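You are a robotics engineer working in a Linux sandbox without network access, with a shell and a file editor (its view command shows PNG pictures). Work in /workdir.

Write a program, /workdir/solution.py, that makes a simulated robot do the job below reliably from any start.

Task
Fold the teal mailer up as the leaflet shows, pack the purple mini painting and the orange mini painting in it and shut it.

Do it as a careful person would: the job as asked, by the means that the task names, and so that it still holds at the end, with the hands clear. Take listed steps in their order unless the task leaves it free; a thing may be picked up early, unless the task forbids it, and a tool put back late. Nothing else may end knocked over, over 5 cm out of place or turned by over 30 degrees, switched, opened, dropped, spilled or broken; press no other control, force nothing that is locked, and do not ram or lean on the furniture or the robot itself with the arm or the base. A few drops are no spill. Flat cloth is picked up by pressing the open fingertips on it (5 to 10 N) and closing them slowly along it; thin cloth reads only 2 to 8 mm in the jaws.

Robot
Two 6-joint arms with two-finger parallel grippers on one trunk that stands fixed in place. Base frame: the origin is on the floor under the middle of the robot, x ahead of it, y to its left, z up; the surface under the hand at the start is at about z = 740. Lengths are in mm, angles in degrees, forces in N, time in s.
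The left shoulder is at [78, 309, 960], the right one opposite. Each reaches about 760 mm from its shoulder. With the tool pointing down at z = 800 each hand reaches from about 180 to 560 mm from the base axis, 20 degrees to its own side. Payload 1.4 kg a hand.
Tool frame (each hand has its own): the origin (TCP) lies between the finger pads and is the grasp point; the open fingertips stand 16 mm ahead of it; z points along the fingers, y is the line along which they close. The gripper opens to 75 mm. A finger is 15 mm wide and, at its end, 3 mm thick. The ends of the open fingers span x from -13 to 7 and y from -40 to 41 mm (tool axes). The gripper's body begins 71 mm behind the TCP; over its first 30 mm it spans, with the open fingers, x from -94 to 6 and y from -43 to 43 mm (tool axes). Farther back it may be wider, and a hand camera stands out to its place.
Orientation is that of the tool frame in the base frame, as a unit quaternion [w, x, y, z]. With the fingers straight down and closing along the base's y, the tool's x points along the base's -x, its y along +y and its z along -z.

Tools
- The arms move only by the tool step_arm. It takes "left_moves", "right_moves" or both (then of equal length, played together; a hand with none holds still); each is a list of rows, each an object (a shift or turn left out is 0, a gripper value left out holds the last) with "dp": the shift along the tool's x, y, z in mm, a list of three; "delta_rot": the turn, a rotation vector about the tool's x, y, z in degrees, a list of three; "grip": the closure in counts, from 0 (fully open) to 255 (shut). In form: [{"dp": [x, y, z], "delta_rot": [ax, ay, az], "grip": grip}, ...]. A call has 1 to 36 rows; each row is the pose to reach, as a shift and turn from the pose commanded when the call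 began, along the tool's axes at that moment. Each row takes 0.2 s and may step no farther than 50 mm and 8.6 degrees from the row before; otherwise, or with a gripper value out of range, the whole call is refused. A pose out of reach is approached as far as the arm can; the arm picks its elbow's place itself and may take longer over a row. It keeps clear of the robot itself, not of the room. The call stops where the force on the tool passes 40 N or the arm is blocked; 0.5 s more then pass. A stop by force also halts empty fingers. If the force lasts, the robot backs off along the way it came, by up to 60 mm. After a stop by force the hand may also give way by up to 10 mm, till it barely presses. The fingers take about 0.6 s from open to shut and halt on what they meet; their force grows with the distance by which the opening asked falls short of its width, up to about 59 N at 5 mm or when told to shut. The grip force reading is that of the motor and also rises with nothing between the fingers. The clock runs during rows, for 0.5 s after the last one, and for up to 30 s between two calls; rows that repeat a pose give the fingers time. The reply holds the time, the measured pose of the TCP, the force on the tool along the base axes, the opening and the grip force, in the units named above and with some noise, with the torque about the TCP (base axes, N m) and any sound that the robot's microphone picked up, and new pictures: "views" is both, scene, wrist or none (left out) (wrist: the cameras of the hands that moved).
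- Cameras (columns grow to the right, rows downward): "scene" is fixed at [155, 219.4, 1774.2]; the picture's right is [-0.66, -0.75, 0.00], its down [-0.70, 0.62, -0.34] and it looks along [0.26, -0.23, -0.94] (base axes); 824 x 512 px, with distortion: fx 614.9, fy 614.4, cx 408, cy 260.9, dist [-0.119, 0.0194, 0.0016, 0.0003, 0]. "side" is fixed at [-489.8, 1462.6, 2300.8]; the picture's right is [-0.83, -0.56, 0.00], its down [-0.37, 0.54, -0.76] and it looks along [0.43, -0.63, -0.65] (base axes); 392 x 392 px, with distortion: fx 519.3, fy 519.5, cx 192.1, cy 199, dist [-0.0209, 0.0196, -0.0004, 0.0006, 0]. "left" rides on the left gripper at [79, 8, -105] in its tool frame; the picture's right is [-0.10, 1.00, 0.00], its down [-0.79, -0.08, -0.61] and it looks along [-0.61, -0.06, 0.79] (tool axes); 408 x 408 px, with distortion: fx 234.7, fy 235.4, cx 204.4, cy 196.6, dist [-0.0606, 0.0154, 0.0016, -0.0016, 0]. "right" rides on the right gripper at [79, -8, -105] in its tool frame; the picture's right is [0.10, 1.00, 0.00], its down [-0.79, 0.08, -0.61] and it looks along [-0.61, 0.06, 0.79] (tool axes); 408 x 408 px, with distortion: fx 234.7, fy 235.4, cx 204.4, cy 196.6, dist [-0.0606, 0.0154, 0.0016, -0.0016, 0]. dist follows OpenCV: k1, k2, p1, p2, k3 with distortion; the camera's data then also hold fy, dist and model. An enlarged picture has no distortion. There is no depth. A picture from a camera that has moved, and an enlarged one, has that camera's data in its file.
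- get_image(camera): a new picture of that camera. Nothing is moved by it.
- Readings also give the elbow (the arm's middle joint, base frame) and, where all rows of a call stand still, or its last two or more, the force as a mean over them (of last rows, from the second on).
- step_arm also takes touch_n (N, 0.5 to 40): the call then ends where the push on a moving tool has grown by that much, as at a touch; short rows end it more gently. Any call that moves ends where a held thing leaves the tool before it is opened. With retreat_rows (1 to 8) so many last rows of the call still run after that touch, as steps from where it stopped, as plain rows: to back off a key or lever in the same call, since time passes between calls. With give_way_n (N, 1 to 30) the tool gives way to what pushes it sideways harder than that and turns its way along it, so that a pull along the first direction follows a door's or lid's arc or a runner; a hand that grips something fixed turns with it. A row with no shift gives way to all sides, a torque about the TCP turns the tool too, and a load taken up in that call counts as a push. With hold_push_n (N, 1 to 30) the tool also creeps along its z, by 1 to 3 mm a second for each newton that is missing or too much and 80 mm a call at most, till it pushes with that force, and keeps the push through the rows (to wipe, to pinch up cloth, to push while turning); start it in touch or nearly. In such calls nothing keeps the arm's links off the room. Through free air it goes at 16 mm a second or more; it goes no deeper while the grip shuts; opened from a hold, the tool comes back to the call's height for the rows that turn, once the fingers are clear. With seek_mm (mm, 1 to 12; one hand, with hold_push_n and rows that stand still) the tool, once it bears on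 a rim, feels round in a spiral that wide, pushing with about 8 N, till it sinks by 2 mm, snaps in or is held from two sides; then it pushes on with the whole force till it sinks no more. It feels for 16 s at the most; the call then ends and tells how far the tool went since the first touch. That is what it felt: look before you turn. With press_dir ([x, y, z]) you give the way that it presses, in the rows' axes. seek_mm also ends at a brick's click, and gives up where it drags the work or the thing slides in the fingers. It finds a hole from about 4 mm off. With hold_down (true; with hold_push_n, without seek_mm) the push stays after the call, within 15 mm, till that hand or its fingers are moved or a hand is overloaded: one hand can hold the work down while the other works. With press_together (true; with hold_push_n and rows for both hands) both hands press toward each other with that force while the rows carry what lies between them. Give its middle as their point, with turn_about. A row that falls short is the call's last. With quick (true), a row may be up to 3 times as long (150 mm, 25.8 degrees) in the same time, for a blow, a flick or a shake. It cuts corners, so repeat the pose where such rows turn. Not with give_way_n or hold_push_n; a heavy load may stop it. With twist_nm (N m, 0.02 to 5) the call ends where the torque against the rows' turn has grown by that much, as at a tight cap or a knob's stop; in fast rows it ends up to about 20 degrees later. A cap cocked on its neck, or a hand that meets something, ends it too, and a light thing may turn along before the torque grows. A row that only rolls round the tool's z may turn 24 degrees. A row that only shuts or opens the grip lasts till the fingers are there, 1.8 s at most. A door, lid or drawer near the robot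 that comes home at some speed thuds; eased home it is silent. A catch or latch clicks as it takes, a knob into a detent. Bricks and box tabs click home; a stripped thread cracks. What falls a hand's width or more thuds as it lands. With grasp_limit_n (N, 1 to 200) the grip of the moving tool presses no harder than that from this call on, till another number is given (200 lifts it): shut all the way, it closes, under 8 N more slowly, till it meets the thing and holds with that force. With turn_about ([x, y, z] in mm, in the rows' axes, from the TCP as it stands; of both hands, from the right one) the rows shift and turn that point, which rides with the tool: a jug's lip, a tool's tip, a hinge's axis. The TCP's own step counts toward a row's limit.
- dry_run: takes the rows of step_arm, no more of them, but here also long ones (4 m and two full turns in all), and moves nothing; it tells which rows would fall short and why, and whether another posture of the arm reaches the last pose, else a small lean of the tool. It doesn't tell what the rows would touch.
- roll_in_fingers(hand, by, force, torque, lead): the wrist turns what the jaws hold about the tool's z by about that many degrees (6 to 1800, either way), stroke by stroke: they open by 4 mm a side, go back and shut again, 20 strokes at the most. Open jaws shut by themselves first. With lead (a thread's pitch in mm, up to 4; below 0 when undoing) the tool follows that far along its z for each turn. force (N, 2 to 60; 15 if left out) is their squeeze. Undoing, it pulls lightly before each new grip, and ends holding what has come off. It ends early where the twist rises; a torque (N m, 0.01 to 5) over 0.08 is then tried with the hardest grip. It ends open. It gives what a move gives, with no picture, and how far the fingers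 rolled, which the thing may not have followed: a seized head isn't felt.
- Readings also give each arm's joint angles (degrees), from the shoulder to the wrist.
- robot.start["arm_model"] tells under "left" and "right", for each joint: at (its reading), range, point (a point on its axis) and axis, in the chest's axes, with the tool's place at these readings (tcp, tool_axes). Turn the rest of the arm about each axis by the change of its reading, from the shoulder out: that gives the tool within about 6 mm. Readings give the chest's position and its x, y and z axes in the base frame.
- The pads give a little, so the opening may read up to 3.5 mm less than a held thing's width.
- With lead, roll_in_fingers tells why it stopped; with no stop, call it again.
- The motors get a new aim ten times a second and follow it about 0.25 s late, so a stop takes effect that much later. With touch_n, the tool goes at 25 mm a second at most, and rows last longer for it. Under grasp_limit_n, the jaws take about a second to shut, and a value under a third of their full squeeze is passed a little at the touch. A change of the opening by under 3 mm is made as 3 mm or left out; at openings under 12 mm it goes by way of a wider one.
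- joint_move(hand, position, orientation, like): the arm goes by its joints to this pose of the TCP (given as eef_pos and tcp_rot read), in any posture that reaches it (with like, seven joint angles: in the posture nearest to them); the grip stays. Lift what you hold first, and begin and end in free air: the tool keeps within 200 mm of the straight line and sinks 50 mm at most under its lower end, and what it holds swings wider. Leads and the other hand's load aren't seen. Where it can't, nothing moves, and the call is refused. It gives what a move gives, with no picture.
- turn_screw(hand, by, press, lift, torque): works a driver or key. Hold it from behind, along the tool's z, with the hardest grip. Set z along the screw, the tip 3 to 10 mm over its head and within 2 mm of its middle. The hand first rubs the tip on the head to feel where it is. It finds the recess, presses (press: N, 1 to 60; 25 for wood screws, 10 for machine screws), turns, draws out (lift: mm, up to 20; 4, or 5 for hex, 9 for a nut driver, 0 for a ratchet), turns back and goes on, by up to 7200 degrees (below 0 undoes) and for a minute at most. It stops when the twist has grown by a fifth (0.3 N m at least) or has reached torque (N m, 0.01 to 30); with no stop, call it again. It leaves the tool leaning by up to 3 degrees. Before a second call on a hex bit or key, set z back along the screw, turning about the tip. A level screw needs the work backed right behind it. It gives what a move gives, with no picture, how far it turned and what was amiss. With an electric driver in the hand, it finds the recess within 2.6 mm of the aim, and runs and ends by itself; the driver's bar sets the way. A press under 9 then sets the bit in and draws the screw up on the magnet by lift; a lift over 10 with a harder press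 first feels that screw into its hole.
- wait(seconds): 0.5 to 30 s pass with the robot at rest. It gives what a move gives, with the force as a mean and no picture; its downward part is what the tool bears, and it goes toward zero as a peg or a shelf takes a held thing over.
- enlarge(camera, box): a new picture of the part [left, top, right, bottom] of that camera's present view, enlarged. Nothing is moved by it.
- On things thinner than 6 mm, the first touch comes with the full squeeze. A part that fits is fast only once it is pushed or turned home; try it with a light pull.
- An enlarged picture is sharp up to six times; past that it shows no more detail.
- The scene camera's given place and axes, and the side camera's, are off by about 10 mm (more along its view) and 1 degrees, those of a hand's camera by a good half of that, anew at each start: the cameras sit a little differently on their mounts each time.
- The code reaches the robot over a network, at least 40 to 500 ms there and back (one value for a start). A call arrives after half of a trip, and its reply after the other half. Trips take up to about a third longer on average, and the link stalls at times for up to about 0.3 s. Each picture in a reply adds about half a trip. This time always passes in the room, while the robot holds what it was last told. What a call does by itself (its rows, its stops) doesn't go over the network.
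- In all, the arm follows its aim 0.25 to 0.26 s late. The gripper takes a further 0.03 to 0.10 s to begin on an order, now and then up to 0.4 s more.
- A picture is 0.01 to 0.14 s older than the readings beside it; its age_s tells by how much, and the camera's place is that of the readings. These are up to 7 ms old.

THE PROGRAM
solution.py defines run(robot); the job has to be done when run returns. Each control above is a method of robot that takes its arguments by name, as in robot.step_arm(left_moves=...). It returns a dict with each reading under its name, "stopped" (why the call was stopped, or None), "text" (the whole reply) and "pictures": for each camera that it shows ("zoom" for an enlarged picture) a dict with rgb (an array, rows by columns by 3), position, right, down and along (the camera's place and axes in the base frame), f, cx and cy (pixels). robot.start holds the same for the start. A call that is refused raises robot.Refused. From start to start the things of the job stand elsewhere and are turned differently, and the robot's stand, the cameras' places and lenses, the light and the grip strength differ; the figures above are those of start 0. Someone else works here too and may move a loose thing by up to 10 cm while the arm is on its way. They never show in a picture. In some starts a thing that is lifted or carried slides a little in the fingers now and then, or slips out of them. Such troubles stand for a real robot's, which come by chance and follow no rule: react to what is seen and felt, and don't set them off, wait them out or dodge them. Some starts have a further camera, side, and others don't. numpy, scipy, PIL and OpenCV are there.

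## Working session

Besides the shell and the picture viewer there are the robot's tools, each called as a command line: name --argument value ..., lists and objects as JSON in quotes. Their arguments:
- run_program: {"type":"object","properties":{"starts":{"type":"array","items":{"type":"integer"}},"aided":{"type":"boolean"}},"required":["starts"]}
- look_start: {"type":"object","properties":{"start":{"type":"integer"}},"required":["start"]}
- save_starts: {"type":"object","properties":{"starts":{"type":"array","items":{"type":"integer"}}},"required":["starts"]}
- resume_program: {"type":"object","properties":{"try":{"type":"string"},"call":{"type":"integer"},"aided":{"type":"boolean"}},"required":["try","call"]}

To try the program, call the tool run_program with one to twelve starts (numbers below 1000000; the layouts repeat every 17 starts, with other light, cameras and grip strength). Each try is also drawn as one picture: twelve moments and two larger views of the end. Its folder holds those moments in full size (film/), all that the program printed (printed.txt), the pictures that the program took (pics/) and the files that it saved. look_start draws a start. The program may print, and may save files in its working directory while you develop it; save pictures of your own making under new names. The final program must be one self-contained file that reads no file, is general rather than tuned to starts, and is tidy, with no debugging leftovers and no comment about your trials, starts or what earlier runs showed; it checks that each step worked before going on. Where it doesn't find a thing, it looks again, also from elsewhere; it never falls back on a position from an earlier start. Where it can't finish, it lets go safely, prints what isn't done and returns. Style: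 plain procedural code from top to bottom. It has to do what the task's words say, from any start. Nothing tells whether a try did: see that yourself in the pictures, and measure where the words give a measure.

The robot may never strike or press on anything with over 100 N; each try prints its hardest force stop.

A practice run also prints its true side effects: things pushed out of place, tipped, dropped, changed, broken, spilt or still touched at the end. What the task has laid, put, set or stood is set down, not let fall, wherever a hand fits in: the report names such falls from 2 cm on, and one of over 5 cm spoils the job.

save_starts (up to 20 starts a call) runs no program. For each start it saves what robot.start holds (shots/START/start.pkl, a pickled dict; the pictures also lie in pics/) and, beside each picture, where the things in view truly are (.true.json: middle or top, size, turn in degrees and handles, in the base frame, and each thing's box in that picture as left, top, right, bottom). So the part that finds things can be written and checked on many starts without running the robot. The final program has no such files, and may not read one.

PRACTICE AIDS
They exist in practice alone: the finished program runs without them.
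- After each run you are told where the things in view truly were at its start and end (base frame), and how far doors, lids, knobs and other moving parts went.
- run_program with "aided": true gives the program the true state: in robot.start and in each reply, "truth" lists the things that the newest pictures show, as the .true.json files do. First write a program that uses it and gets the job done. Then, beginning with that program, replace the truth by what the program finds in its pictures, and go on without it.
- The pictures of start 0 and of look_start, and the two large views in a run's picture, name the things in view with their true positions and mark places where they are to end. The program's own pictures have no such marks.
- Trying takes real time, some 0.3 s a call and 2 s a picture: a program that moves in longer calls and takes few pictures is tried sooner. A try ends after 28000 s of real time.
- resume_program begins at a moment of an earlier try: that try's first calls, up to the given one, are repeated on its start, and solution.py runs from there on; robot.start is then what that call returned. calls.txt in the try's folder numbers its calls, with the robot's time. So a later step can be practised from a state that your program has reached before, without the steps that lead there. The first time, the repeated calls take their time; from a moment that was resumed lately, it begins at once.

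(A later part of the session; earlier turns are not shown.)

run_program --starts '[142,151,152,153,154,155,156,157,158,159,160,161]'

```text
start 142: the program ran to its end; ended at 1672 s after 825 calls; force stops 0; side effects: none; picture: runs/119_start142/film.png
truly, at the start (base frame, mm): teal mailer middle [454.0, 139.0, 741.0], turned 49.0 degrees; purple mini painting middle [551.0, -137.0, 749.0], turned 64.0 degrees; teal mailer inside top [451.0, 141.0, 743.0], turned 49.0 degrees; orange mini painting middle [407.0, -123.0, 749.0], turned 76.0 degrees; teal mailer back wall middle [388.0, 197.0, 741.0], turned to -0.0 degrees (shut 90.0, open 0.0); teal mailer left back ear middle [317.0, 113.0, 741.0], turned to 0.0 degrees (shut 90.0, open 0.0); teal mailer lid middle [323.0, 253.0, 741.0], turned to -0.0 degrees (shut 90.0, open 0.0); teal mailer left lid wing middle [257.0, 178.0, 741.0], turned to 0.0 degrees (shut 90.0, open 0.0); teal mailer left outer wall middle [375.0, 48.0, 741.0], turned to -0.0 degrees (shut 90.0, open 0.0); teal mailer right back ear middle [461.0, 279.0, 741.0], turned to 0.0 degrees (shut 90.0, open 0.0); teal mailer left wall top middle [352.0, 22.0, 741.0], turned to 0.0 degrees (shut 90.0, open 0.0); teal mailer right lid wing middle [388.0, 329.0, 741.0], turned to 0.0 degrees (shut 90.0, open 0.0); teal mailer tuck flap middle [260.0, 308.0, 741.0], turned to -0.0 degrees (shut 90.0, open 0.0); teal mailer left inner wall middle [330.0, -4.0, 741.0], turned to 0.0 degrees (shut 90.0, open 0.0); teal mailer right outer wall middle [533.0, 229.0, 741.0], turned to -0.0 degrees (shut 90.0, open 0.0); teal mailer front wall middle [520.0, 81.0, 741.0], turned to 0.0 degrees (shut 90.0, open 0.0)
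truly, at the end (base frame, mm): teal mailer middle [380.0, 19.0, 741.0], turned -92.0 degrees; purple mini painting middle [375.0, 18.0, 752.0], turned 87.0 degrees; teal mailer inside top [384.0, 18.0, 743.0], turned -92.0 degrees; orange mini painting middle [374.0, 20.0, 770.0], turned 88.0 degrees; teal mailer right wall top middle [377.0, -67.0, 805.0], turned to 89.6 degrees (shut 90.0, open 0.0); teal mailer right front ear middle [345.0, -65.0, 772.0], turned to 89.5 degrees (shut 90.0, open 0.0); teal mailer right outer wall middle [376.0, -70.0, 773.0], turned to 89.6 degrees (shut 90.0, open 0.0); teal mailer right inner wall middle [377.0, -63.0, 774.0], turned to 89.7 degrees (shut 90.0, open 0.0); teal mailer right lid wing middle [378.0, -55.0, 779.0], turned to 98.5 degrees (shut 90.0, open 0.0); teal mailer right back ear middle [407.0, -68.0, 771.0], turned to 89.5 degrees (shut 90.0, open 0.0); teal mailer left wall top middle [384.0, 104.0, 805.0], turned to 89.9 degrees (shut 90.0, open 0.0); teal mailer left front ear middle [352.0, 105.0, 772.0], turned to 89.5 degrees (shut 90.0, open 0.0); teal mailer left outer wall middle [384.0, 107.0, 773.0], turned to 89.6 degrees (shut 90.0, open 0.0); teal mailer left lid wing middle [384.0, 96.0, 779.0], turned to 89.1 degrees (shut 90.0, open 0.0); teal mailer left inner wall middle [383.0, 100.0, 774.0], turned to 89.5 degrees (shut 90.0, open 0.0); teal mailer left back ear middle [414.0, 102.0, 771.0], turned to 89.5 degrees (shut 90.0, open 0.0)
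truly, parts that move: teal mailer back wall turns from 90 (shut) to 0 (open) degrees: -0 at the start, -0.5 to 122.9 on the way, 91 at the end; teal mailer left back ear turns from 90 (shut) to 0 (open) degrees: 0 at the start, -5.1 to 159.3 on the way, 89.5 at the end; teal mailer lid turns from 90 (shut) to 0 (open) degrees: -0 at the start, -5 to 91.4 on the way, 91.4 at the end; teal mailer left lid wing turns from 90 (shut) to 0 (open) degrees: 0 at the start, 0 to 151.4 on the way, 89.1 at the end; teal mailer left outer wall turns from 90 (shut) to 0 (open) degrees: -0 at the start, -0.1 to 90.5 on the way, 89.6 at the end; teal mailer right back ear turns from 90 (shut) to 0 (open) degrees: 0 at the start, -5 to 154.2 on the way, 89.5 at the end; teal mailer left wall top turns from 90 (shut) to 0 (open) degrees: 0 at the start, 0 to 99.4 on the way, 89.9 at the end; teal mailer right lid wing turns from 90 (shut) to 0 (open) degrees: 0 at the start, -14.8 to 169.1 on the way, 98.5 at the end
the mailer is folded, packed and shut

start 151: the program ran to its end; ended at 1542 s after 780 calls; force stops 0; side effects: none; picture: runs/119_start151/film.png
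truly, at the start (base frame, mm): teal mailer middle [416.0, 43.0, 741.0], turned -92.0 degrees; purple mini painting middle [426.0, -284.0, 749.0], turned -79.0 degrees; teal mailer inside top [420.0, 43.0, 743.0], turned -92.0 degrees; orange mini painting middle [589.0, -198.0, 749.0], turned 7.0 degrees; teal mailer front wall middle [328.0, 47.0, 741.0], turned to 0.0 degrees (shut 90.0, open 0.0); teal mailer left front ear middle [334.0, 157.0, 741.0], turned to -0.0 degrees (shut 90.0, open 0.0); teal mailer right front ear middle [325.0, -63.0, 741.0], turned to -0.0 degrees (shut 90.0, open 0.0); teal mailer left outer wall middle [421.0, 163.0, 741.0], turned to -0.0 degrees (shut 90.0, open 0.0); teal mailer left wall top middle [422.0, 198.0, 741.0], turned to 0.0 degrees (shut 90.0, open 0.0); teal mailer left inner wall middle [424.0, 232.0, 741.0], turned to 0.0 degrees (shut 90.0, open 0.0); teal mailer right outer wall middle [411.0, -77.0, 741.0], turned to -0.0 degrees (shut 90.0, open 0.0); teal mailer back wall middle [504.0, 39.0, 741.0], turned to -0.0 degrees (shut 90.0, open 0.0); teal mailer left back ear middle [507.0, 149.0, 741.0], turned to 0.0 degrees (shut 90.0, open 0.0); teal mailer right wall top middle [409.0, -112.0, 741.0], turned to 0.0 degrees (shut 90.0, open 0.0); teal mailer right inner wall middle [408.0, -146.0, 741.0], turned to 0.0 degrees (shut 90.0, open 0.0); teal mailer right back ear middle [498.0, -70.0, 741.0], turned to 0.0 degrees (shut 90.0, open 0.0)
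truly, at the end (base frame, mm): teal mailer middle [376.0, 21.0, 741.0], turned -89.0 degrees; purple mini painting middle [377.0, 20.0, 752.0], turned 92.0 degrees; teal mailer inside top [380.0, 21.0, 743.0], turned -89.0 degrees; orange mini painting middle [374.0, 22.0, 770.0], turned 92.0 degrees; teal mailer right wall top middle [378.0, -64.0, 805.0], turned to 87.5 degrees (shut 90.0, open 0.0); teal mailer right front ear middle [346.0, -65.0, 772.0], turned to 89.5 degrees (shut 90.0, open 0.0); teal mailer right outer wall middle [378.0, -68.0, 773.0], turned to 89.6 degrees (shut 90.0, open 0.0); teal mailer right inner wall middle [377.0, -61.0, 774.0], turned to 91.9 degrees (shut 90.0, open 0.0); teal mailer right lid wing middle [378.0, -52.0, 779.0], turned to 99.5 degrees (shut 90.0, open 0.0); teal mailer left wall top middle [375.0, 106.0, 805.0], turned to 88.6 degrees (shut 90.0, open 0.0); teal mailer right back ear middle [408.0, -64.0, 771.0], turned to 89.5 degrees (shut 90.0, open 0.0); teal mailer left front ear middle [343.0, 105.0, 772.0], turned to 89.5 degrees (shut 90.0, open 0.0); teal mailer left outer wall middle [375.0, 109.0, 773.0], turned to 89.6 degrees (shut 90.0, open 0.0); teal mailer left inner wall middle [375.0, 102.0, 774.0], turned to 90.7 degrees (shut 90.0, open 0.0); teal mailer left lid wing middle [376.0, 98.0, 779.0], turned to 89.9 degrees (shut 90.0, open 0.0); teal mailer left back ear middle [406.0, 106.0, 771.0], turned to 89.5 degrees (shut 90.0, open 0.0)
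truly, parts that move: teal mailer front wall turns from 90 (shut) to 0 (open) degrees: 0 at the start, 0 to 141.8 on the way, 89.3 at the end; teal mailer left front ear turns from 90 (shut) to 0 (open) degrees: -0 at the start, -14.4 to 161.1 on the way, 89.5 at the end; teal mailer right front ear turns from 90 (shut) to 0 (open) degrees: -0 at the start, -14.4 to 157.9 on the way, 89.5 at the end; teal mailer left outer wall turns from 90 (shut) to 0 (open) degrees: -0 at the start, -0.1 to 90.5 on the way, 89.6 at the end; teal mailer left wall top turns from 90 (shut) to 0 (open) degrees: 0 at the start, 0 to 98.4 on the way, 88.6 at the end; teal mailer left inner wall turns from 90 (shut) to 0 (open) degrees: 0 at the start, 0 to 107.5 on the way, 90.7 at the end; teal mailer right outer wall turns from 90 (shut) to 0 (open) degrees: -0 at the start, -5.6 to 91.7 on the way, 89.6 at the end; teal mailer back wall turns from 90 (shut) to 0 (open) degrees: -0 at the start, -0.4 to 132.5 on the way, 91.1 at the end
the mailer is folded, packed and shut

start 152: the program ran to its end; ended at 1726 s after 810 calls; force stops 0; side effects: none; picture: runs/119_start152/film.png
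truly, at the start (base frame, mm): teal mailer middle [494.0, 83.0, 741.0], turned 12.0 degrees; purple mini painting middle [361.0, -220.0, 749.0], turned 56.0 degrees; teal mailer inside top [493.0, 86.0, 743.0], turned 12.0 degrees; orange mini painting middle [617.0, -93.0, 749.0], turned 36.0 degrees; teal mailer left back ear middle [368.0, 144.0, 741.0], turned to 0.0 degrees (shut 90.0, open 0.0); teal mailer left inner wall middle [309.0, 43.0, 741.0], turned to 0.0 degrees (shut 90.0, open 0.0); teal mailer left wall top middle [343.0, 50.0, 741.0], turned to 0.0 degrees (shut 90.0, open 0.0); teal mailer left front ear middle [405.0, -25.0, 741.0], turned to -0.0 degrees (shut 90.0, open 0.0); teal mailer left outer wall middle [377.0, 57.0, 741.0], turned to -0.0 degrees (shut 90.0, open 0.0); teal mailer left lid wing middle [359.0, 232.0, 741.0], turned to 0.0 degrees (shut 90.0, open 0.0); teal mailer back wall middle [476.0, 169.0, 741.0], turned to -0.0 degrees (shut 90.0, open 0.0); teal mailer front wall middle [513.0, -3.0, 741.0], turned to 0.0 degrees (shut 90.0, open 0.0); teal mailer lid middle [457.0, 253.0, 741.0], turned to -0.0 degrees (shut 90.0, open 0.0); teal mailer tuck flap middle [440.0, 334.0, 741.0], turned to -0.0 degrees (shut 90.0, open 0.0); teal mailer right back ear middle [583.0, 190.0, 741.0], turned to 0.0 degrees (shut 90.0, open 0.0); teal mailer right lid wing middle [555.0, 275.0, 741.0], turned to 0.0 degrees (shut 90.0, open 0.0)
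truly, at the end (base frame, mm): teal mailer middle [354.0, 32.0, 741.0], turned -88.0 degrees; purple mini painting middle [356.0, 32.0, 752.0], turned 93.0 degrees; teal mailer inside top [358.0, 32.0, 743.0], turned -88.0 degrees; orange mini painting middle [353.0, 32.0, 770.0], turned 93.0 degrees; teal mailer right wall top middle [358.0, -53.0, 804.0], turned to 92.0 degrees (shut 90.0, open 0.0); teal mailer right front ear middle [326.0, -54.0, 772.0], turned to 89.5 degrees (shut 90.0, open 0.0); teal mailer right outer wall middle [358.0, -57.0, 773.0], turned to 89.6 degrees (shut 90.0, open 0.0); teal mailer right inner wall middle [358.0, -49.0, 773.0], turned to 87.3 degrees (shut 90.0, open 0.0); teal mailer right lid wing middle [358.0, -43.0, 779.0], turned to 95.9 degrees (shut 90.0, open 0.0); teal mailer left wall top middle [351.0, 117.0, 804.0], turned to 92.9 degrees (shut 90.0, open 0.0); teal mailer right back ear middle [389.0, -52.0, 771.0], turned to 89.5 degrees (shut 90.0, open 0.0); teal mailer left front ear middle [319.0, 116.0, 772.0], turned to 89.7 degrees (shut 90.0, open 0.0); teal mailer left outer wall middle [351.0, 120.0, 773.0], turned to 89.6 degrees (shut 90.0, open 0.0); teal mailer left inner wall middle [351.0, 113.0, 773.0], turned to 86.5 degrees (shut 90.0, open 0.0); teal mailer left lid wing middle [353.0, 108.0, 779.0], turned to 91.8 degrees (shut 90.0, open 0.0); teal mailer left back ear middle [382.0, 118.0, 771.0], turned to 89.5 degrees (shut 90.0, open 0.0)
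truly, parts that move: teal mailer left back ear turns from 90 (shut) to 0 (open) degrees: 0 at the start, -6.7 to 163.3 on the way, 89.5 at the end; teal mailer left inner wall turns from 90 (shut) to 0 (open) degrees: 0 at the start, 0 to 107.8 on the way, 86.5 at the end; teal mailer left wall top turns from 90 (shut) to 0 (open) degrees: 0 at the start, -0.1 to 99 on the way, 92.9 at the end; teal mailer left front ear turns from 90 (shut) to 0 (open) degrees: -0 at the start, -10.2 to 170.5 on the way, 89.7 at the end; teal mailer left outer wall turns from 90 (shut) to 0 (open) degrees: -0 at the start, -0.1 to 90.6 on the way, 89.6 at the end; teal mailer left lid wing turns from 90 (shut) to 0 (open) degrees: 0 at the start, 0 to 157.5 on the way, 91.8 at the end; teal mailer back wall turns from 90 (shut) to 0 (open) degrees: -0 at the start, -0.5 to 126.1 on the way, 91 at the end; teal mailer front wall turns from 90 (shut) to 0 (open) degrees: 0 at the start, -0.1 to 139.8 on the way, 89.4 at the end
the mailer is folded, packed and shut

start 153: the program ran to its end; ended at 1408 s after 763 calls; force stops 0; side effects: none; picture: runs/119_start153/film.png
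truly, at the start (base frame, mm): teal mailer middle [412.0, 61.0, 741.0], turned -79.0 degrees; purple mini painting middle [296.0, -256.0, 749.0], turned 50.0 degrees; teal mailer inside top [416.0, 62.0, 743.0], turned -79.0 degrees; orange mini painting middle [457.0, -276.0, 749.0], turned -26.0 degrees; teal mailer right inner wall middle [448.0, -125.0, 741.0], turned to 0.0 degrees (shut 90.0, open 0.0); teal mailer right front ear middle [348.0, -64.0, 741.0], turned to -0.0 degrees (shut 90.0, open 0.0); teal mailer front wall middle [326.0, 44.0, 741.0], turned to 0.0 degrees (shut 90.0, open 0.0); teal mailer right wall top middle [442.0, -91.0, 741.0], turned to 0.0 degrees (shut 90.0, open 0.0); teal mailer left front ear middle [306.0, 152.0, 741.0], turned to -0.0 degrees (shut 90.0, open 0.0); teal mailer right outer wall middle [435.0, -57.0, 741.0], turned to -0.0 degrees (shut 90.0, open 0.0); teal mailer left outer wall middle [389.0, 179.0, 741.0], turned to -0.0 degrees (shut 90.0, open 0.0); teal mailer left wall top middle [382.0, 213.0, 741.0], turned to 0.0 degrees (shut 90.0, open 0.0); teal mailer left inner wall middle [376.0, 246.0, 741.0], turned to 0.0 degrees (shut 90.0, open 0.0); teal mailer right back ear middle [518.0, -30.0, 741.0], turned to 0.0 degrees (shut 90.0, open 0.0); teal mailer back wall middle [498.0, 78.0, 741.0], turned to -0.0 degrees (shut 90.0, open 0.0); teal mailer left back ear middle [476.0, 185.0, 741.0], turned to 0.0 degrees (shut 90.0, open 0.0)
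truly, at the end (base frame, mm): teal mailer middle [363.0, 21.0, 741.0], turned -90.0 degrees; purple mini painting middle [364.0, 18.0, 752.0], turned 89.0 degrees; teal mailer inside top [367.0, 21.0, 743.0], turned -90.0 degrees; orange mini painting middle [359.0, 20.0, 770.0], turned 90.0 degrees; teal mailer right wall top middle [363.0, -64.0, 805.0], turned to 85.5 degrees (shut 90.0, open 0.0); teal mailer right front ear middle [331.0, -64.0, 772.0], turned to 89.5 degrees (shut 90.0, open 0.0); teal mailer right outer wall middle [363.0, -67.0, 773.0], turned to 89.6 degrees (shut 90.0, open 0.0); teal mailer right inner wall middle [363.0, -60.0, 774.0], turned to 93.8 degrees (shut 90.0, open 0.0); teal mailer right lid wing middle [364.0, -53.0, 779.0], turned to 95.8 degrees (shut 90.0, open 0.0); teal mailer left wall top middle [364.0, 107.0, 804.0], turned to 93.3 degrees (shut 90.0, open 0.0); teal mailer right back ear middle [394.0, -64.0, 771.0], turned to 89.5 degrees (shut 90.0, open 0.0); teal mailer left front ear middle [332.0, 107.0, 772.0], turned to 89.5 degrees (shut 90.0, open 0.0); teal mailer left outer wall middle [364.0, 110.0, 773.0], turned to 89.6 degrees (shut 90.0, open 0.0); teal mailer left inner wall middle [364.0, 103.0, 773.0], turned to 86.1 degrees (shut 90.0, open 0.0); teal mailer left lid wing middle [365.0, 97.0, 779.0], turned to 92.2 degrees (shut 90.0, open 0.0); teal mailer left back ear middle [394.0, 106.0, 771.0], turned to 89.5 degrees (shut 90.0, open 0.0)
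truly, parts that move: teal mailer right inner wall turns from 90 (shut) to 0 (open) degrees: 0 at the start, 0 to 106.8 on the way, 93.8 at the end; teal mailer right front ear turns from 90 (shut) to 0 (open) degrees: -0 at the start, -7.1 to 155.8 on the way, 89.5 at the end; teal mailer front wall turns from 90 (shut) to 0 (open) degrees: 0 at the start, 0 to 138.4 on the way, 89.3 at the end; teal mailer right wall top turns from 90 (shut) to 0 (open) degrees: 0 at the start, 0 to 94.8 on the way, 85.5 at the end; teal mailer left front ear turns from 90 (shut) to 0 (open) degrees: -0 at the start, -7.1 to 164.5 on the way, 89.5 at the end; teal mailer right outer wall turns from 90 (shut) to 0 (open) degrees: -0 at the start, -8 to 91.6 on the way, 89.6 at the end; teal mailer left outer wall turns from 90 (shut) to 0 (open) degrees: -0 at the start, -0.1 to 90.5 on the way, 89.6 at the end; teal mailer left wall top turns from 90 (shut) to 0 (open) degrees: 0 at the start, 0 to 99.2 on the way, 93.3 at the end
the mailer is folded, packed and shut

start 154: the program ran to its end; ended at 1553 s after 808 calls; force stops 0; side effects: none; picture: runs/119_start154/film.png
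truly, at the start (base frame, mm): teal mailer middle [335.0, 201.0, 741.0], turned -132.0 degrees; purple mini painting middle [255.0, -224.0, 749.0], turned 115.0 degrees; teal mailer inside top [338.0, 198.0, 743.0], turned -132.0 degrees; orange mini painting middle [385.0, -144.0, 749.0], turned 16.0 degrees; teal mailer back wall middle [400.0, 141.0, 741.0], turned to -0.0 degrees (shut 90.0, open 0.0); teal mailer left outer wall middle [416.0, 289.0, 741.0], turned to -0.0 degrees (shut 90.0, open 0.0); teal mailer front wall middle [270.0, 260.0, 741.0], turned to 0.0 degrees (shut 90.0, open 0.0); teal mailer left back ear middle [473.0, 224.0, 741.0], turned to 0.0 degrees (shut 90.0, open 0.0); teal mailer left front ear middle [345.0, 340.0, 741.0], turned to -0.0 degrees (shut 90.0, open 0.0); teal mailer left wall top middle [439.0, 315.0, 741.0], turned to 0.0 degrees (shut 90.0, open 0.0); teal mailer right outer wall middle [254.0, 112.0, 741.0], turned to -0.0 degrees (shut 90.0, open 0.0); teal mailer left inner wall middle [462.0, 341.0, 741.0], turned to 0.0 degrees (shut 90.0, open 0.0); teal mailer right back ear middle [325.0, 61.0, 741.0], turned to 0.0 degrees (shut 90.0, open 0.0); teal mailer right front ear middle [197.0, 178.0, 741.0], turned to -0.0 degrees (shut 90.0, open 0.0); teal mailer lid middle [464.0, 83.0, 741.0], turned to -0.0 degrees (shut 90.0, open 0.0); teal mailer left lid wing middle [531.0, 157.0, 741.0], turned to 0.0 degrees (shut 90.0, open 0.0)
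truly, at the end (base frame, mm): teal mailer middle [363.0, 23.0, 741.0], turned -90.0 degrees; purple mini painting middle [366.0, 22.0, 752.0], turned -89.0 degrees; teal mailer inside top [367.0, 23.0, 743.0], turned -90.0 degrees; orange mini painting middle [360.0, 22.0, 770.0], turned 91.0 degrees; teal mailer right wall top middle [363.0, -62.0, 804.0], turned to 93.2 degrees (shut 90.0, open 0.0); teal mailer right front ear middle [332.0, -62.0, 772.0], turned to 89.5 degrees (shut 90.0, open 0.0); teal mailer right outer wall middle [363.0, -65.0, 773.0], turned to 89.6 degrees (shut 90.0, open 0.0); teal mailer right inner wall middle [363.0, -58.0, 773.0], turned to 86.2 degrees (shut 90.0, open 0.0); teal mailer right lid wing middle [364.0, -51.0, 779.0], turned to 95.8 degrees (shut 90.0, open 0.0); teal mailer left wall top middle [362.0, 109.0, 805.0], turned to 89.2 degrees (shut 90.0, open 0.0); teal mailer right back ear middle [394.0, -62.0, 771.0], turned to 89.5 degrees (shut 90.0, open 0.0); teal mailer left front ear middle [331.0, 108.0, 772.0], turned to 89.5 degrees (shut 90.0, open 0.0); teal mailer left outer wall middle [362.0, 112.0, 773.0], turned to 89.6 degrees (shut 90.0, open 0.0); teal mailer left lid wing middle [364.0, 101.0, 779.0], turned to 89.5 degrees (shut 90.0, open 0.0); teal mailer left inner wall middle [362.0, 105.0, 774.0], turned to 90.2 degrees (shut 90.0, open 0.0); teal mailer left back ear middle [393.0, 109.0, 771.0], turned to 89.5 degrees (shut 90.0, open 0.0)
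truly, parts that move: teal mailer back wall turns from 90 (shut) to 0 (open) degrees: -0 at the start, -0.8 to 131.2 on the way, 91.1 at the end; teal mailer left outer wall turns from 90 (shut) to 0 (open) degrees: -0 at the start, -0.1 to 90.5 on the way, 89.6 at the end; teal mailer front wall turns from 90 (shut) to 0 (open) degrees: 0 at the start, 0 to 138.7 on the way, 89.3 at the end; teal mailer left back ear turns from 90 (shut) to 0 (open) degrees: 0 at the start, -4.8 to 156.1 on the way, 89.5 at the end; teal mailer left front ear turns from 90 (shut) to 0 (open) degrees: -0 at the start, -7.8 to 164 on the way, 89.5 at the end; teal mailer left wall top turns from 90 (shut) to 0 (open) degrees: 0 at the start, 0 to 98.5 on the way, 89.2 at the end; teal mailer right outer wall turns from 90 (shut) to 0 (open) degrees: -0 at the start, -7 to 91.4 on the way, 89.6 at the end; teal mailer left inner wall turns from 90 (shut) to 0 (open) degrees: 0 at the start, 0 to 104.7 on the way, 90.2 at the end
trying again, as the mailer was not found
the mailer is folded, packed and shut

start 155: the program ran to its end; ended at 1605 s after 862 calls; force stops 0; side effects: none; picture: runs/119_start155/film.png
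truly, at the start (base frame, mm): teal mailer middle [400.0, 217.0, 741.0], turned -26.0 degrees; purple mini painting middle [333.0, -202.0, 749.0], turned -55.0 degrees; teal mailer inside top [402.0, 220.0, 743.0], turned -26.0 degrees; orange mini painting middle [576.0, -34.0, 749.0], turned 76.0 degrees; teal mailer left outer wall middle [292.0, 269.0, 741.0], turned to -0.0 degrees (shut 90.0, open 0.0); teal mailer left front ear middle [264.0, 187.0, 741.0], turned to -0.0 degrees (shut 90.0, open 0.0); teal mailer left wall top middle [261.0, 284.0, 741.0], turned to -0.0 degrees (shut 90.0, open 0.0); teal mailer front wall middle [362.0, 138.0, 741.0], turned to 0.0 degrees (shut 90.0, open 0.0); teal mailer left back ear middle [339.0, 343.0, 741.0], turned to 0.0 degrees (shut 90.0, open 0.0); teal mailer left inner wall middle [230.0, 299.0, 741.0], turned to -0.0 degrees (shut 90.0, open 0.0); teal mailer back wall middle [439.0, 296.0, 741.0], turned to -0.0 degrees (shut 90.0, open 0.0); teal mailer right front ear middle [462.0, 91.0, 741.0], turned to -0.0 degrees (shut 90.0, open 0.0); teal mailer right outer wall middle [509.0, 165.0, 741.0], turned to -0.0 degrees (shut 90.0, open 0.0); teal mailer left lid wing middle [386.0, 418.0, 741.0], turned to 0.0 degrees (shut 90.0, open 0.0); teal mailer lid middle [476.0, 374.0, 741.0], turned to -0.0 degrees (shut 90.0, open 0.0); teal mailer right back ear middle [537.0, 247.0, 741.0], turned to 0.0 degrees (shut 90.0, open 0.0)
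truly, at the end (base frame, mm): teal mailer middle [361.0, 28.0, 741.0], turned -88.0 degrees; purple mini painting middle [361.0, 24.0, 752.0], turned 92.0 degrees; teal mailer inside top [365.0, 28.0, 743.0], turned -88.0 degrees; orange mini painting middle [360.0, 28.0, 770.0], turned 92.0 degrees; teal mailer right wall top middle [364.0, -58.0, 805.0], turned to 80.5 degrees (shut 90.0, open 0.0); teal mailer right front ear middle [332.0, -59.0, 772.0], turned to 89.5 degrees (shut 90.0, open 0.0); teal mailer right outer wall middle [364.0, -61.0, 773.0], turned to 89.6 degrees (shut 90.0, open 0.0); teal mailer left wall top middle [358.0, 113.0, 804.0], turned to 92.9 degrees (shut 90.0, open 0.0); teal mailer right inner wall middle [364.0, -54.0, 775.0], turned to 98.8 degrees (shut 90.0, open 0.0); teal mailer right lid wing middle [364.0, -47.0, 779.0], turned to 94.7 degrees (shut 90.0, open 0.0); teal mailer right back ear middle [395.0, -56.0, 771.0], turned to 89.5 degrees (shut 90.0, open 0.0); teal mailer left front ear middle [326.0, 112.0, 772.0], turned to 89.5 degrees (shut 90.0, open 0.0); teal mailer left outer wall middle [358.0, 116.0, 773.0], turned to 89.6 degrees (shut 90.0, open 0.0); teal mailer left inner wall middle [358.0, 109.0, 773.0], turned to 86.5 degrees (shut 90.0, open 0.0); teal mailer left lid wing middle [359.0, 104.0, 779.0], turned to 91.0 degrees (shut 90.0, open 0.0); teal mailer left back ear middle [389.0, 114.0, 771.0], turned to 89.5 degrees (shut 90.0, open 0.0)
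truly, parts that move: teal mailer left outer wall turns from 90 (shut) to 0 (open) degrees: -0 at the start, -0.1 to 90.5 on the way, 89.6 at the end; teal mailer left front ear turns from 90 (shut) to 0 (open) degrees: -0 at the start, -6.4 to 163.4 on the way, 89.5 at the end; teal mailer left wall top turns from 90 (shut) to 0 (open) degrees: -0 at the start, -0 to 98.6 on the way, 92.9 at the end; teal mailer front wall turns from 90 (shut) to 0 (open) degrees: 0 at the start, -0.1 to 138 on the way, 89.2 at the end; teal mailer left back ear turns from 90 (shut) to 0 (open) degrees: 0 at the start, -4.5 to 155.5 on the way, 89.5 at the end; teal mailer left inner wall turns from 90 (shut) to 0 (open) degrees: -0 at the start, -0 to 102.7 on the way, 86.5 at the end; teal mailer back wall turns from 90 (shut) to 0 (open) degrees: -0 at the start, -0.5 to 126.4 on the way, 91.2 at the end; teal mailer right front ear turns from 90 (shut) to 0 (open) degrees: -0 at the start, -6.4 to 153.6 on the way, 89.5 at the end
the mailer is folded, packed and shut

start 156: the program ran to its end; ended at 1436 s after 773 calls; force stops 0; side effects: none; picture: runs/119_start156/film.png
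truly, at the start (base frame, mm): teal mailer middle [306.0, 156.0, 741.0], turned -166.0 degrees; purple mini painting middle [208.0, -163.0, 749.0], turned -17.0 degrees; teal mailer inside top [307.0, 152.0, 743.0], turned -166.0 degrees; orange mini painting middle [463.0, -170.0, 749.0], turned 67.0 degrees; teal mailer tuck flap middle [370.0, -93.0, 741.0], turned to -0.0 degrees (shut 90.0, open 0.0); teal mailer lid middle [349.0, -13.0, 741.0], turned to -0.0 degrees (shut 90.0, open 0.0); teal mailer right lid wing middle [252.0, -39.0, 741.0], turned to 0.0 degrees (shut 90.0, open 0.0); teal mailer back wall middle [328.0, 70.0, 741.0], turned to -0.0 degrees (shut 90.0, open 0.0); teal mailer left lid wing middle [447.0, 11.0, 741.0], turned to 0.0 degrees (shut 90.0, open 0.0); teal mailer right back ear middle [221.0, 44.0, 741.0], turned to 0.0 degrees (shut 90.0, open 0.0); teal mailer front wall middle [284.0, 240.0, 741.0], turned to 0.0 degrees (shut 90.0, open 0.0); teal mailer left outer wall middle [422.0, 185.0, 741.0], turned to -0.0 degrees (shut 90.0, open 0.0); teal mailer right outer wall middle [190.0, 126.0, 741.0], turned to -0.0 degrees (shut 90.0, open 0.0); teal mailer left back ear middle [434.0, 99.0, 741.0], turned to 0.0 degrees (shut 90.0, open 0.0); teal mailer left wall top middle [456.0, 194.0, 741.0], turned to 0.0 degrees (shut 90.0, open 0.0); teal mailer left front ear middle [391.0, 267.0, 741.0], turned to -0.0 degrees (shut 90.0, open 0.0)
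truly, at the end (base frame, mm): teal mailer middle [362.0, 15.0, 741.0], turned -87.0 degrees; purple mini painting middle [362.0, 15.0, 752.0], turned 91.0 degrees; teal mailer inside top [366.0, 15.0, 743.0], turned -87.0 degrees; orange mini painting middle [364.0, 13.0, 770.0], turned 90.0 degrees; teal mailer right wall top middle [367.0, -70.0, 804.0], turned to 93.5 degrees (shut 90.0, open 0.0); teal mailer right front ear middle [335.0, -72.0, 772.0], turned to 89.5 degrees (shut 90.0, open 0.0); teal mailer left wall top middle [358.0, 100.0, 804.0], turned to 90.9 degrees (shut 90.0, open 0.0); teal mailer right outer wall middle [367.0, -74.0, 773.0], turned to 89.6 degrees (shut 90.0, open 0.0); teal mailer right inner wall middle [366.0, -67.0, 773.0], turned to 85.8 degrees (shut 90.0, open 0.0); teal mailer right lid wing middle [367.0, -59.0, 779.0], turned to 97.5 degrees (shut 90.0, open 0.0); teal mailer right back ear middle [397.0, -69.0, 771.0], turned to 89.5 degrees (shut 90.0, open 0.0); teal mailer left outer wall middle [358.0, 103.0, 773.0], turned to 89.6 degrees (shut 90.0, open 0.0); teal mailer left front ear middle [326.0, 98.0, 772.0], turned to 89.5 degrees (shut 90.0, open 0.0); teal mailer left inner wall middle [358.0, 96.0, 773.0], turned to 88.5 degrees (shut 90.0, open 0.0); teal mailer left lid wing middle [359.0, 91.0, 779.0], turned to 92.5 degrees (shut 90.0, open 0.0); teal mailer left back ear middle [389.0, 101.0, 771.0], turned to 89.5 degrees (shut 90.0, open 0.0)
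truly, parts that move: teal mailer tuck flap turns from 90 (shut) to 0 (open) degrees: -0 at the start, -1.3 to 115.6 on the way, 88.3 at the end; teal mailer lid turns from 90 (shut) to 0 (open) degrees: -0 at the start, -3.9 to 91.3 on the way, 91.3 at the end; teal mailer right lid wing turns from 90 (shut) to 0 (open) degrees: 0 at the start, -15.5 to 168.6 on the way, 97.5 at the end; teal mailer back wall turns from 90 (shut) to 0 (open) degrees: -0 at the start, -0.3 to 124.1 on the way, 91.1 at the end; teal mailer left lid wing turns from 90 (shut) to 0 (open) degrees: 0 at the start, 0 to 159.5 on the way, 92.5 at the end; teal mailer right back ear turns from 90 (shut) to 0 (open) degrees: 0 at the start, -4.9 to 145.5 on the way, 89.5 at the end; teal mailer front wall turns from 90 (shut) to 0 (open) degrees: 0 at the start, 0 to 138.2 on the way, 89.2 at the end; teal mailer left outer wall turns from 90 (shut) to 0 (open) degrees: -0 at the start, -0.1 to 90.5 on the way, 89.6 at the end
the mailer is folded, packed and shut

start 157: the program ran to its end; ended at 1586 s after 800 calls; force stops 0; side effects: none; picture: runs/119_start157/film.png
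truly, at the start (base frame, mm): teal mailer middle [316.0, 67.0, 741.0], turned -66.0 degrees; purple mini painting middle [338.0, -314.0, 749.0], turned -49.0 degrees; teal mailer inside top [320.0, 69.0, 743.0], turned -66.0 degrees; orange mini painting middle [482.0, -229.0, 749.0], turned 84.0 degrees; teal mailer back wall middle [397.0, 103.0, 741.0], turned to -0.0 degrees (shut 90.0, open 0.0); teal mailer front wall middle [236.0, 32.0, 741.0], turned to 0.0 degrees (shut 90.0, open 0.0); teal mailer left outer wall middle [268.0, 177.0, 741.0], turned to -0.0 degrees (shut 90.0, open 0.0); teal mailer left back ear middle [351.0, 203.0, 741.0], turned to 0.0 degrees (shut 90.0, open 0.0); teal mailer right inner wall middle [392.0, -106.0, 741.0], turned to 0.0 degrees (shut 90.0, open 0.0); teal mailer right outer wall middle [364.0, -43.0, 741.0], turned to -0.0 degrees (shut 90.0, open 0.0); teal mailer left front ear middle [193.0, 133.0, 741.0], turned to -0.0 degrees (shut 90.0, open 0.0); teal mailer left wall top middle [254.0, 209.0, 741.0], turned to 0.0 degrees (shut 90.0, open 0.0); teal mailer right back ear middle [439.0, 1.0, 741.0], turned to 0.0 degrees (shut 90.0, open 0.0); teal mailer right wall top middle [378.0, -75.0, 741.0], turned to 0.0 degrees (shut 90.0, open 0.0); teal mailer right front ear middle [280.0, -68.0, 741.0], turned to -0.0 degrees (shut 90.0, open 0.0); teal mailer lid middle [476.0, 137.0, 741.0], turned to -0.0 degrees (shut 90.0, open 0.0)
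truly, at the end (base frame, mm): teal mailer middle [370.0, 25.0, 741.0], turned -89.0 degrees; purple mini painting middle [372.0, 20.0, 752.0], turned 90.0 degrees; teal mailer inside top [374.0, 25.0, 743.0], turned -89.0 degrees; orange mini painting middle [370.0, 24.0, 770.0], turned 90.0 degrees; teal mailer right wall top middle [372.0, -60.0, 805.0], turned to 85.4 degrees (shut 90.0, open 0.0); teal mailer right front ear middle [340.0, -61.0, 772.0], turned to 89.5 degrees (shut 90.0, open 0.0); teal mailer right outer wall middle [372.0, -64.0, 773.0], turned to 89.6 degrees (shut 90.0, open 0.0); teal mailer right inner wall middle [372.0, -57.0, 774.0], turned to 93.9 degrees (shut 90.0, open 0.0); teal mailer right lid wing middle [373.0, -50.0, 779.0], turned to 95.7 degrees (shut 90.0, open 0.0); teal mailer left wall top middle [369.0, 110.0, 804.0], turned to 93.7 degrees (shut 90.0, open 0.0); teal mailer right back ear middle [403.0, -60.0, 771.0], turned to 89.5 degrees (shut 90.0, open 0.0); teal mailer left front ear middle [337.0, 109.0, 772.0], turned to 89.5 degrees (shut 90.0, open 0.0); teal mailer left outer wall middle [369.0, 113.0, 773.0], turned to 89.6 degrees (shut 90.0, open 0.0); teal mailer left inner wall middle [369.0, 106.0, 773.0], turned to 85.7 degrees (shut 90.0, open 0.0); teal mailer left lid wing middle [370.0, 101.0, 779.0], turned to 91.4 degrees (shut 90.0, open 0.0); teal mailer left back ear middle [400.0, 110.0, 771.0], turned to 89.5 degrees (shut 90.0, open 0.0)
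truly, parts that move: teal mailer back wall turns from 90 (shut) to 0 (open) degrees: -0 at the start, -0.2 to 125 on the way, 91.1 at the end; teal mailer front wall turns from 90 (shut) to 0 (open) degrees: 0 at the start, 0 to 138.5 on the way, 89.3 at the end; teal mailer left outer wall turns from 90 (shut) to 0 (open) degrees: -0 at the start, -0.1 to 90.5 on the way, 89.6 at the end; teal mailer left back ear turns from 90 (shut) to 0 (open) degrees: 0 at the start, -5.1 to 160.2 on the way, 89.5 at the end; teal mailer right inner wall turns from 90 (shut) to 0 (open) degrees: 0 at the start, 0 to 106.2 on the way, 93.9 at the end; teal mailer right outer wall turns from 90 (shut) to 0 (open) degrees: -0 at the start, -8.6 to 91.8 on the way, 89.6 at the end; teal mailer left front ear turns from 90 (shut) to 0 (open) degrees: -0 at the start, -7.4 to 162 on the way, 89.5 at the end; teal mailer left wall top turns from 90 (shut) to 0 (open) degrees: 0 at the start, 0 to 99.3 on the way, 93.7 at the end
the mailer is folded, packed and shut

start 158: the program ran to its end; ended at 1598 s after 781 calls; force stops 1, the hardest at 40 N; side effects: none; picture: runs/119_start158/film.png
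truly, at the start (base frame, mm): teal mailer middle [280.0, 42.0, 741.0], turned -84.0 degrees; purple mini painting middle [244.0, -334.0, 749.0], turned 78.0 degrees; teal mailer inside top [284.0, 42.0, 743.0], turned -84.0 degrees; orange mini painting middle [521.0, -201.0, 749.0], turned 18.0 degrees; teal mailer back wall middle [368.0, 51.0, 741.0], turned to -0.0 degrees (shut 90.0, open 0.0); teal mailer left back ear middle [355.0, 160.0, 741.0], turned to 0.0 degrees (shut 90.0, open 0.0); teal mailer left outer wall middle [267.0, 161.0, 741.0], turned to -0.0 degrees (shut 90.0, open 0.0); teal mailer lid middle [454.0, 60.0, 741.0], turned to -0.0 degrees (shut 90.0, open 0.0); teal mailer left wall top middle [264.0, 196.0, 741.0], turned to 0.0 degrees (shut 90.0, open 0.0); teal mailer left lid wing middle [443.0, 160.0, 741.0], turned to 0.0 degrees (shut 90.0, open 0.0); teal mailer right inner wall middle [301.0, -146.0, 741.0], turned to 0.0 degrees (shut 90.0, open 0.0); teal mailer front wall middle [193.0, 32.0, 741.0], turned to 0.0 degrees (shut 90.0, open 0.0); teal mailer right back ear middle [378.0, -58.0, 741.0], turned to 0.0 degrees (shut 90.0, open 0.0); teal mailer left inner wall middle [260.0, 230.0, 741.0], turned to 0.0 degrees (shut 90.0, open 0.0); teal mailer left front ear middle [182.0, 142.0, 741.0], turned to -0.0 degrees (shut 90.0, open 0.0); teal mailer right outer wall middle [293.0, -78.0, 741.0], turned to -0.0 degrees (shut 90.0, open 0.0)
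truly, at the end (base frame, mm): teal mailer middle [361.0, 18.0, 741.0], turned -89.0 degrees; purple mini painting middle [358.0, 13.0, 752.0], turned 91.0 degrees; teal mailer inside top [365.0, 19.0, 743.0], turned -89.0 degrees; orange mini painting middle [358.0, 14.0, 770.0], turned 90.0 degrees; teal mailer right wall top middle [362.0, -67.0, 804.0], turned to 93.6 degrees (shut 90.0, open 0.0); teal mailer left wall top middle [360.0, 104.0, 805.0], turned to 85.2 degrees (shut 90.0, open 0.0); teal mailer right front ear middle [330.0, -67.0, 772.0], turned to 89.5 degrees (shut 90.0, open 0.0); teal mailer right outer wall middle [362.0, -70.0, 773.0], turned to 89.6 degrees (shut 90.0, open 0.0); teal mailer right inner wall middle [362.0, -63.0, 773.0], turned to 85.8 degrees (shut 90.0, open 0.0); teal mailer right lid wing middle [363.0, -57.0, 779.0], turned to 94.3 degrees (shut 90.0, open 0.0); teal mailer left front ear middle [328.0, 103.0, 772.0], turned to 89.5 degrees (shut 90.0, open 0.0); teal mailer left outer wall middle [360.0, 107.0, 773.0], turned to 89.6 degrees (shut 90.0, open 0.0); teal mailer right back ear middle [393.0, -66.0, 771.0], turned to 89.5 degrees (shut 90.0, open 0.0); teal mailer left inner wall middle [360.0, 100.0, 774.0], turned to 94.1 degrees (shut 90.0, open 0.0); teal mailer left lid wing middle [361.0, 95.0, 779.0], turned to 91.9 degrees (shut 90.0, open 0.0); teal mailer left back ear middle [391.0, 104.0, 771.0], turned to 89.5 degrees (shut 90.0, open 0.0)
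truly, parts that move: teal mailer back wall turns from 90 (shut) to 0 (open) degrees: -0 at the start, -0.5 to 125.9 on the way, 91.2 at the end; teal mailer left back ear turns from 90 (shut) to 0 (open) degrees: 0 at the start, -6 to 163.6 on the way, 89.5 at the end; teal mailer left outer wall turns from 90 (shut) to 0 (open) degrees: -0 at the start, -0.1 to 90.6 on the way, 89.6 at the end; teal mailer lid turns from 90 (shut) to 0 (open) degrees: -0 at the start, -4.5 to 91.3 on the way, 91.3 at the end; teal mailer left wall top turns from 90 (shut) to 0 (open) degrees: 0 at the start, 0 to 98.8 on the way, 85.2 at the end; teal mailer left lid wing turns from 90 (shut) to 0 (open) degrees: 0 at the start, 0 to 157.5 on the way, 91.9 at the end; teal mailer right inner wall turns from 90 (shut) to 0 (open) degrees: 0 at the start, 0 to 106.8 on the way, 85.8 at the end; teal mailer front wall turns from 90 (shut) to 0 (open) degrees: 0 at the start, 0 to 139.4 on the way, 89.2 at the end
trying again, as a move was cut short: stopped in row 2 (left hand): the force on the tool passed its limit at 40 N (the readings are from after the stop); the commanded pose is now the measured one
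the mailer is folded, packed and shut

start 159: the program ran to its end; ended at 1504 s after 833 calls; force stops 0; side effects: none; picture: runs/119_start159/film.png
truly, at the start (base frame, mm): teal mailer middle [454.0, 139.0, 741.0], turned 49.0 degrees; purple mini painting middle [551.0, -137.0, 749.0], turned 64.0 degrees; teal mailer inside top [451.0, 141.0, 743.0], turned 49.0 degrees; orange mini painting middle [407.0, -123.0, 749.0], turned 76.0 degrees; teal mailer left inner wall middle [330.0, -4.0, 741.0], turned to 0.0 degrees (shut 90.0, open 0.0); teal mailer left wall top middle [352.0, 22.0, 741.0], turned to 0.0 degrees (shut 90.0, open 0.0); teal mailer left front ear middle [447.0, -1.0, 741.0], turned to -0.0 degrees (shut 90.0, open 0.0); teal mailer left outer wall middle [375.0, 48.0, 741.0], turned to -0.0 degrees (shut 90.0, open 0.0); teal mailer tuck flap middle [260.0, 308.0, 741.0], turned to -0.0 degrees (shut 90.0, open 0.0); teal mailer right lid wing middle [388.0, 329.0, 741.0], turned to 0.0 degrees (shut 90.0, open 0.0); teal mailer left back ear middle [317.0, 113.0, 741.0], turned to 0.0 degrees (shut 90.0, open 0.0); teal mailer lid middle [323.0, 253.0, 741.0], turned to -0.0 degrees (shut 90.0, open 0.0); teal mailer front wall middle [520.0, 81.0, 741.0], turned to 0.0 degrees (shut 90.0, open 0.0); teal mailer right back ear middle [461.0, 279.0, 741.0], turned to 0.0 degrees (shut 90.0, open 0.0); teal mailer left lid wing middle [257.0, 178.0, 741.0], turned to 0.0 degrees (shut 90.0, open 0.0); teal mailer back wall middle [388.0, 197.0, 741.0], turned to -0.0 degrees (shut 90.0, open 0.0)
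truly, at the end (base frame, mm): teal mailer middle [380.0, 19.0, 741.0], turned -89.0 degrees; purple mini painting middle [378.0, 17.0, 752.0], turned 93.0 degrees; teal mailer inside top [384.0, 19.0, 743.0], turned -89.0 degrees; orange mini painting middle [379.0, 18.0, 770.0], turned 91.0 degrees; teal mailer right wall top middle [382.0, -67.0, 804.0], turned to 93.0 degrees (shut 90.0, open 0.0); teal mailer right front ear middle [351.0, -67.0, 772.0], turned to 89.5 degrees (shut 90.0, open 0.0); teal mailer right outer wall middle [383.0, -70.0, 773.0], turned to 89.6 degrees (shut 90.0, open 0.0); teal mailer right inner wall middle [382.0, -63.0, 773.0], turned to 86.4 degrees (shut 90.0, open 0.0); teal mailer right lid wing middle [383.0, -54.0, 779.0], turned to 99.8 degrees (shut 90.0, open 0.0); teal mailer left wall top middle [378.0, 104.0, 804.0], turned to 92.8 degrees (shut 90.0, open 0.0); teal mailer right back ear middle [413.0, -66.0, 771.0], turned to 89.5 degrees (shut 90.0, open 0.0); teal mailer left front ear middle [346.0, 103.0, 772.0], turned to 89.5 degrees (shut 90.0, open 0.0); teal mailer left outer wall middle [378.0, 107.0, 773.0], turned to 89.6 degrees (shut 90.0, open 0.0); teal mailer left lid wing middle [380.0, 96.0, 779.0], turned to 89.4 degrees (shut 90.0, open 0.0); teal mailer left inner wall middle [378.0, 100.0, 773.0], turned to 86.6 degrees (shut 90.0, open 0.0); teal mailer left back ear middle [409.0, 104.0, 771.0], turned to 89.5 degrees (shut 90.0, open 0.0)
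truly, parts that move: teal mailer left inner wall turns from 90 (shut) to 0 (open) degrees: 0 at the start, 0 to 114.2 on the way, 86.6 at the end; teal mailer left wall top turns from 90 (shut) to 0 (open) degrees: 0 at the start, 0 to 99.3 on the way, 92.8 at the end; teal mailer left front ear turns from 90 (shut) to 0 (open) degrees: -0 at the start, -13.3 to 162.2 on the way, 89.5 at the end; teal mailer left outer wall turns from 90 (shut) to 0 (open) degrees: -0 at the start, -0.1 to 90.5 on the way, 89.6 at the end; teal mailer tuck flap turns from 90 (shut) to 0 (open) degrees: -0 at the start, -0.3 to 115.4 on the way, 88.2 at the end; teal mailer right lid wing turns from 90 (shut) to 0 (open) degrees: 0 at the start, -6.3 to 171.9 on the way, 99.8 at the end; teal mailer left back ear turns from 90 (shut) to 0 (open) degrees: 0 at the start, -4.4 to 160.9 on the way, 89.5 at the end; teal mailer lid turns from 90 (shut) to 0 (open) degrees: -0 at the start, -4.6 to 91.4 on the way, 91.4 at the end
the mailer is folded, packed and shut

start 160: the program ran to its end; ended at 1487 s after 777 calls; force stops 0; side effects: none; picture: runs/119_start160/film.png
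truly, at the start (base frame, mm): teal mailer middle [323.0, 199.0, 741.0], turned -108.0 degrees; purple mini painting middle [353.0, -182.0, 749.0], turned -9.0 degrees; teal mailer inside top [327.0, 198.0, 743.0], turned -108.0 degrees; orange mini painting middle [553.0, -90.0, 749.0], turned 62.0 degrees; teal mailer right inner wall middle [265.0, 19.0, 741.0], turned to 0.0 degrees (shut 90.0, open 0.0); teal mailer right wall top middle [276.0, 51.0, 741.0], turned to 0.0 degrees (shut 90.0, open 0.0); teal mailer right outer wall middle [286.0, 85.0, 741.0], turned to -0.0 degrees (shut 90.0, open 0.0); teal mailer right back ear middle [372.0, 68.0, 741.0], turned to 0.0 degrees (shut 90.0, open 0.0); teal mailer front wall middle [239.0, 225.0, 741.0], turned to 0.0 degrees (shut 90.0, open 0.0); teal mailer right front ear middle [207.0, 120.0, 741.0], turned to -0.0 degrees (shut 90.0, open 0.0); teal mailer back wall middle [407.0, 172.0, 741.0], turned to -0.0 degrees (shut 90.0, open 0.0); teal mailer right lid wing middle [459.0, 50.0, 741.0], turned to 0.0 degrees (shut 90.0, open 0.0); teal mailer left outer wall middle [359.0, 313.0, 741.0], turned to -0.0 degrees (shut 90.0, open 0.0); teal mailer left front ear middle [273.0, 330.0, 741.0], turned to -0.0 degrees (shut 90.0, open 0.0); teal mailer left back ear middle [439.0, 277.0, 741.0], turned to 0.0 degrees (shut 90.0, open 0.0); teal mailer left wall top middle [370.0, 347.0, 741.0], turned to 0.0 degrees (shut 90.0, open 0.0)
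truly, at the end (base frame, mm): teal mailer middle [359.0, 27.0, 741.0], turned -87.0 degrees; purple mini painting middle [361.0, 24.0, 752.0], turned 93.0 degrees; teal mailer inside top [363.0, 27.0, 743.0], turned -87.0 degrees; orange mini painting middle [356.0, 25.0, 770.0], turned 93.0 degrees; teal mailer right wall top middle [364.0, -58.0, 805.0], turned to 86.2 degrees (shut 90.0, open 0.0); teal mailer right front ear middle [332.0, -60.0, 772.0], turned to 89.5 degrees (shut 90.0, open 0.0); teal mailer left wall top middle [355.0, 112.0, 804.0], turned to 92.9 degrees (shut 90.0, open 0.0); teal mailer right outer wall middle [364.0, -62.0, 773.0], turned to 89.6 degrees (shut 90.0, open 0.0); teal mailer right inner wall middle [363.0, -54.0, 774.0], turned to 93.2 degrees (shut 90.0, open 0.0); teal mailer right lid wing middle [364.0, -47.0, 779.0], turned to 98.2 degrees (shut 90.0, open 0.0); teal mailer right back ear middle [394.0, -57.0, 771.0], turned to 89.5 degrees (shut 90.0, open 0.0); teal mailer left front ear middle [323.0, 110.0, 772.0], turned to 89.5 degrees (shut 90.0, open 0.0); teal mailer left outer wall middle [355.0, 115.0, 773.0], turned to 89.6 degrees (shut 90.0, open 0.0); teal mailer left lid wing middle [356.0, 104.0, 779.0], turned to 89.0 degrees (shut 90.0, open 0.0); teal mailer left inner wall middle [355.0, 108.0, 773.0], turned to 86.5 degrees (shut 90.0, open 0.0); teal mailer left back ear middle [386.0, 113.0, 771.0], turned to 89.5 degrees (shut 90.0, open 0.0)
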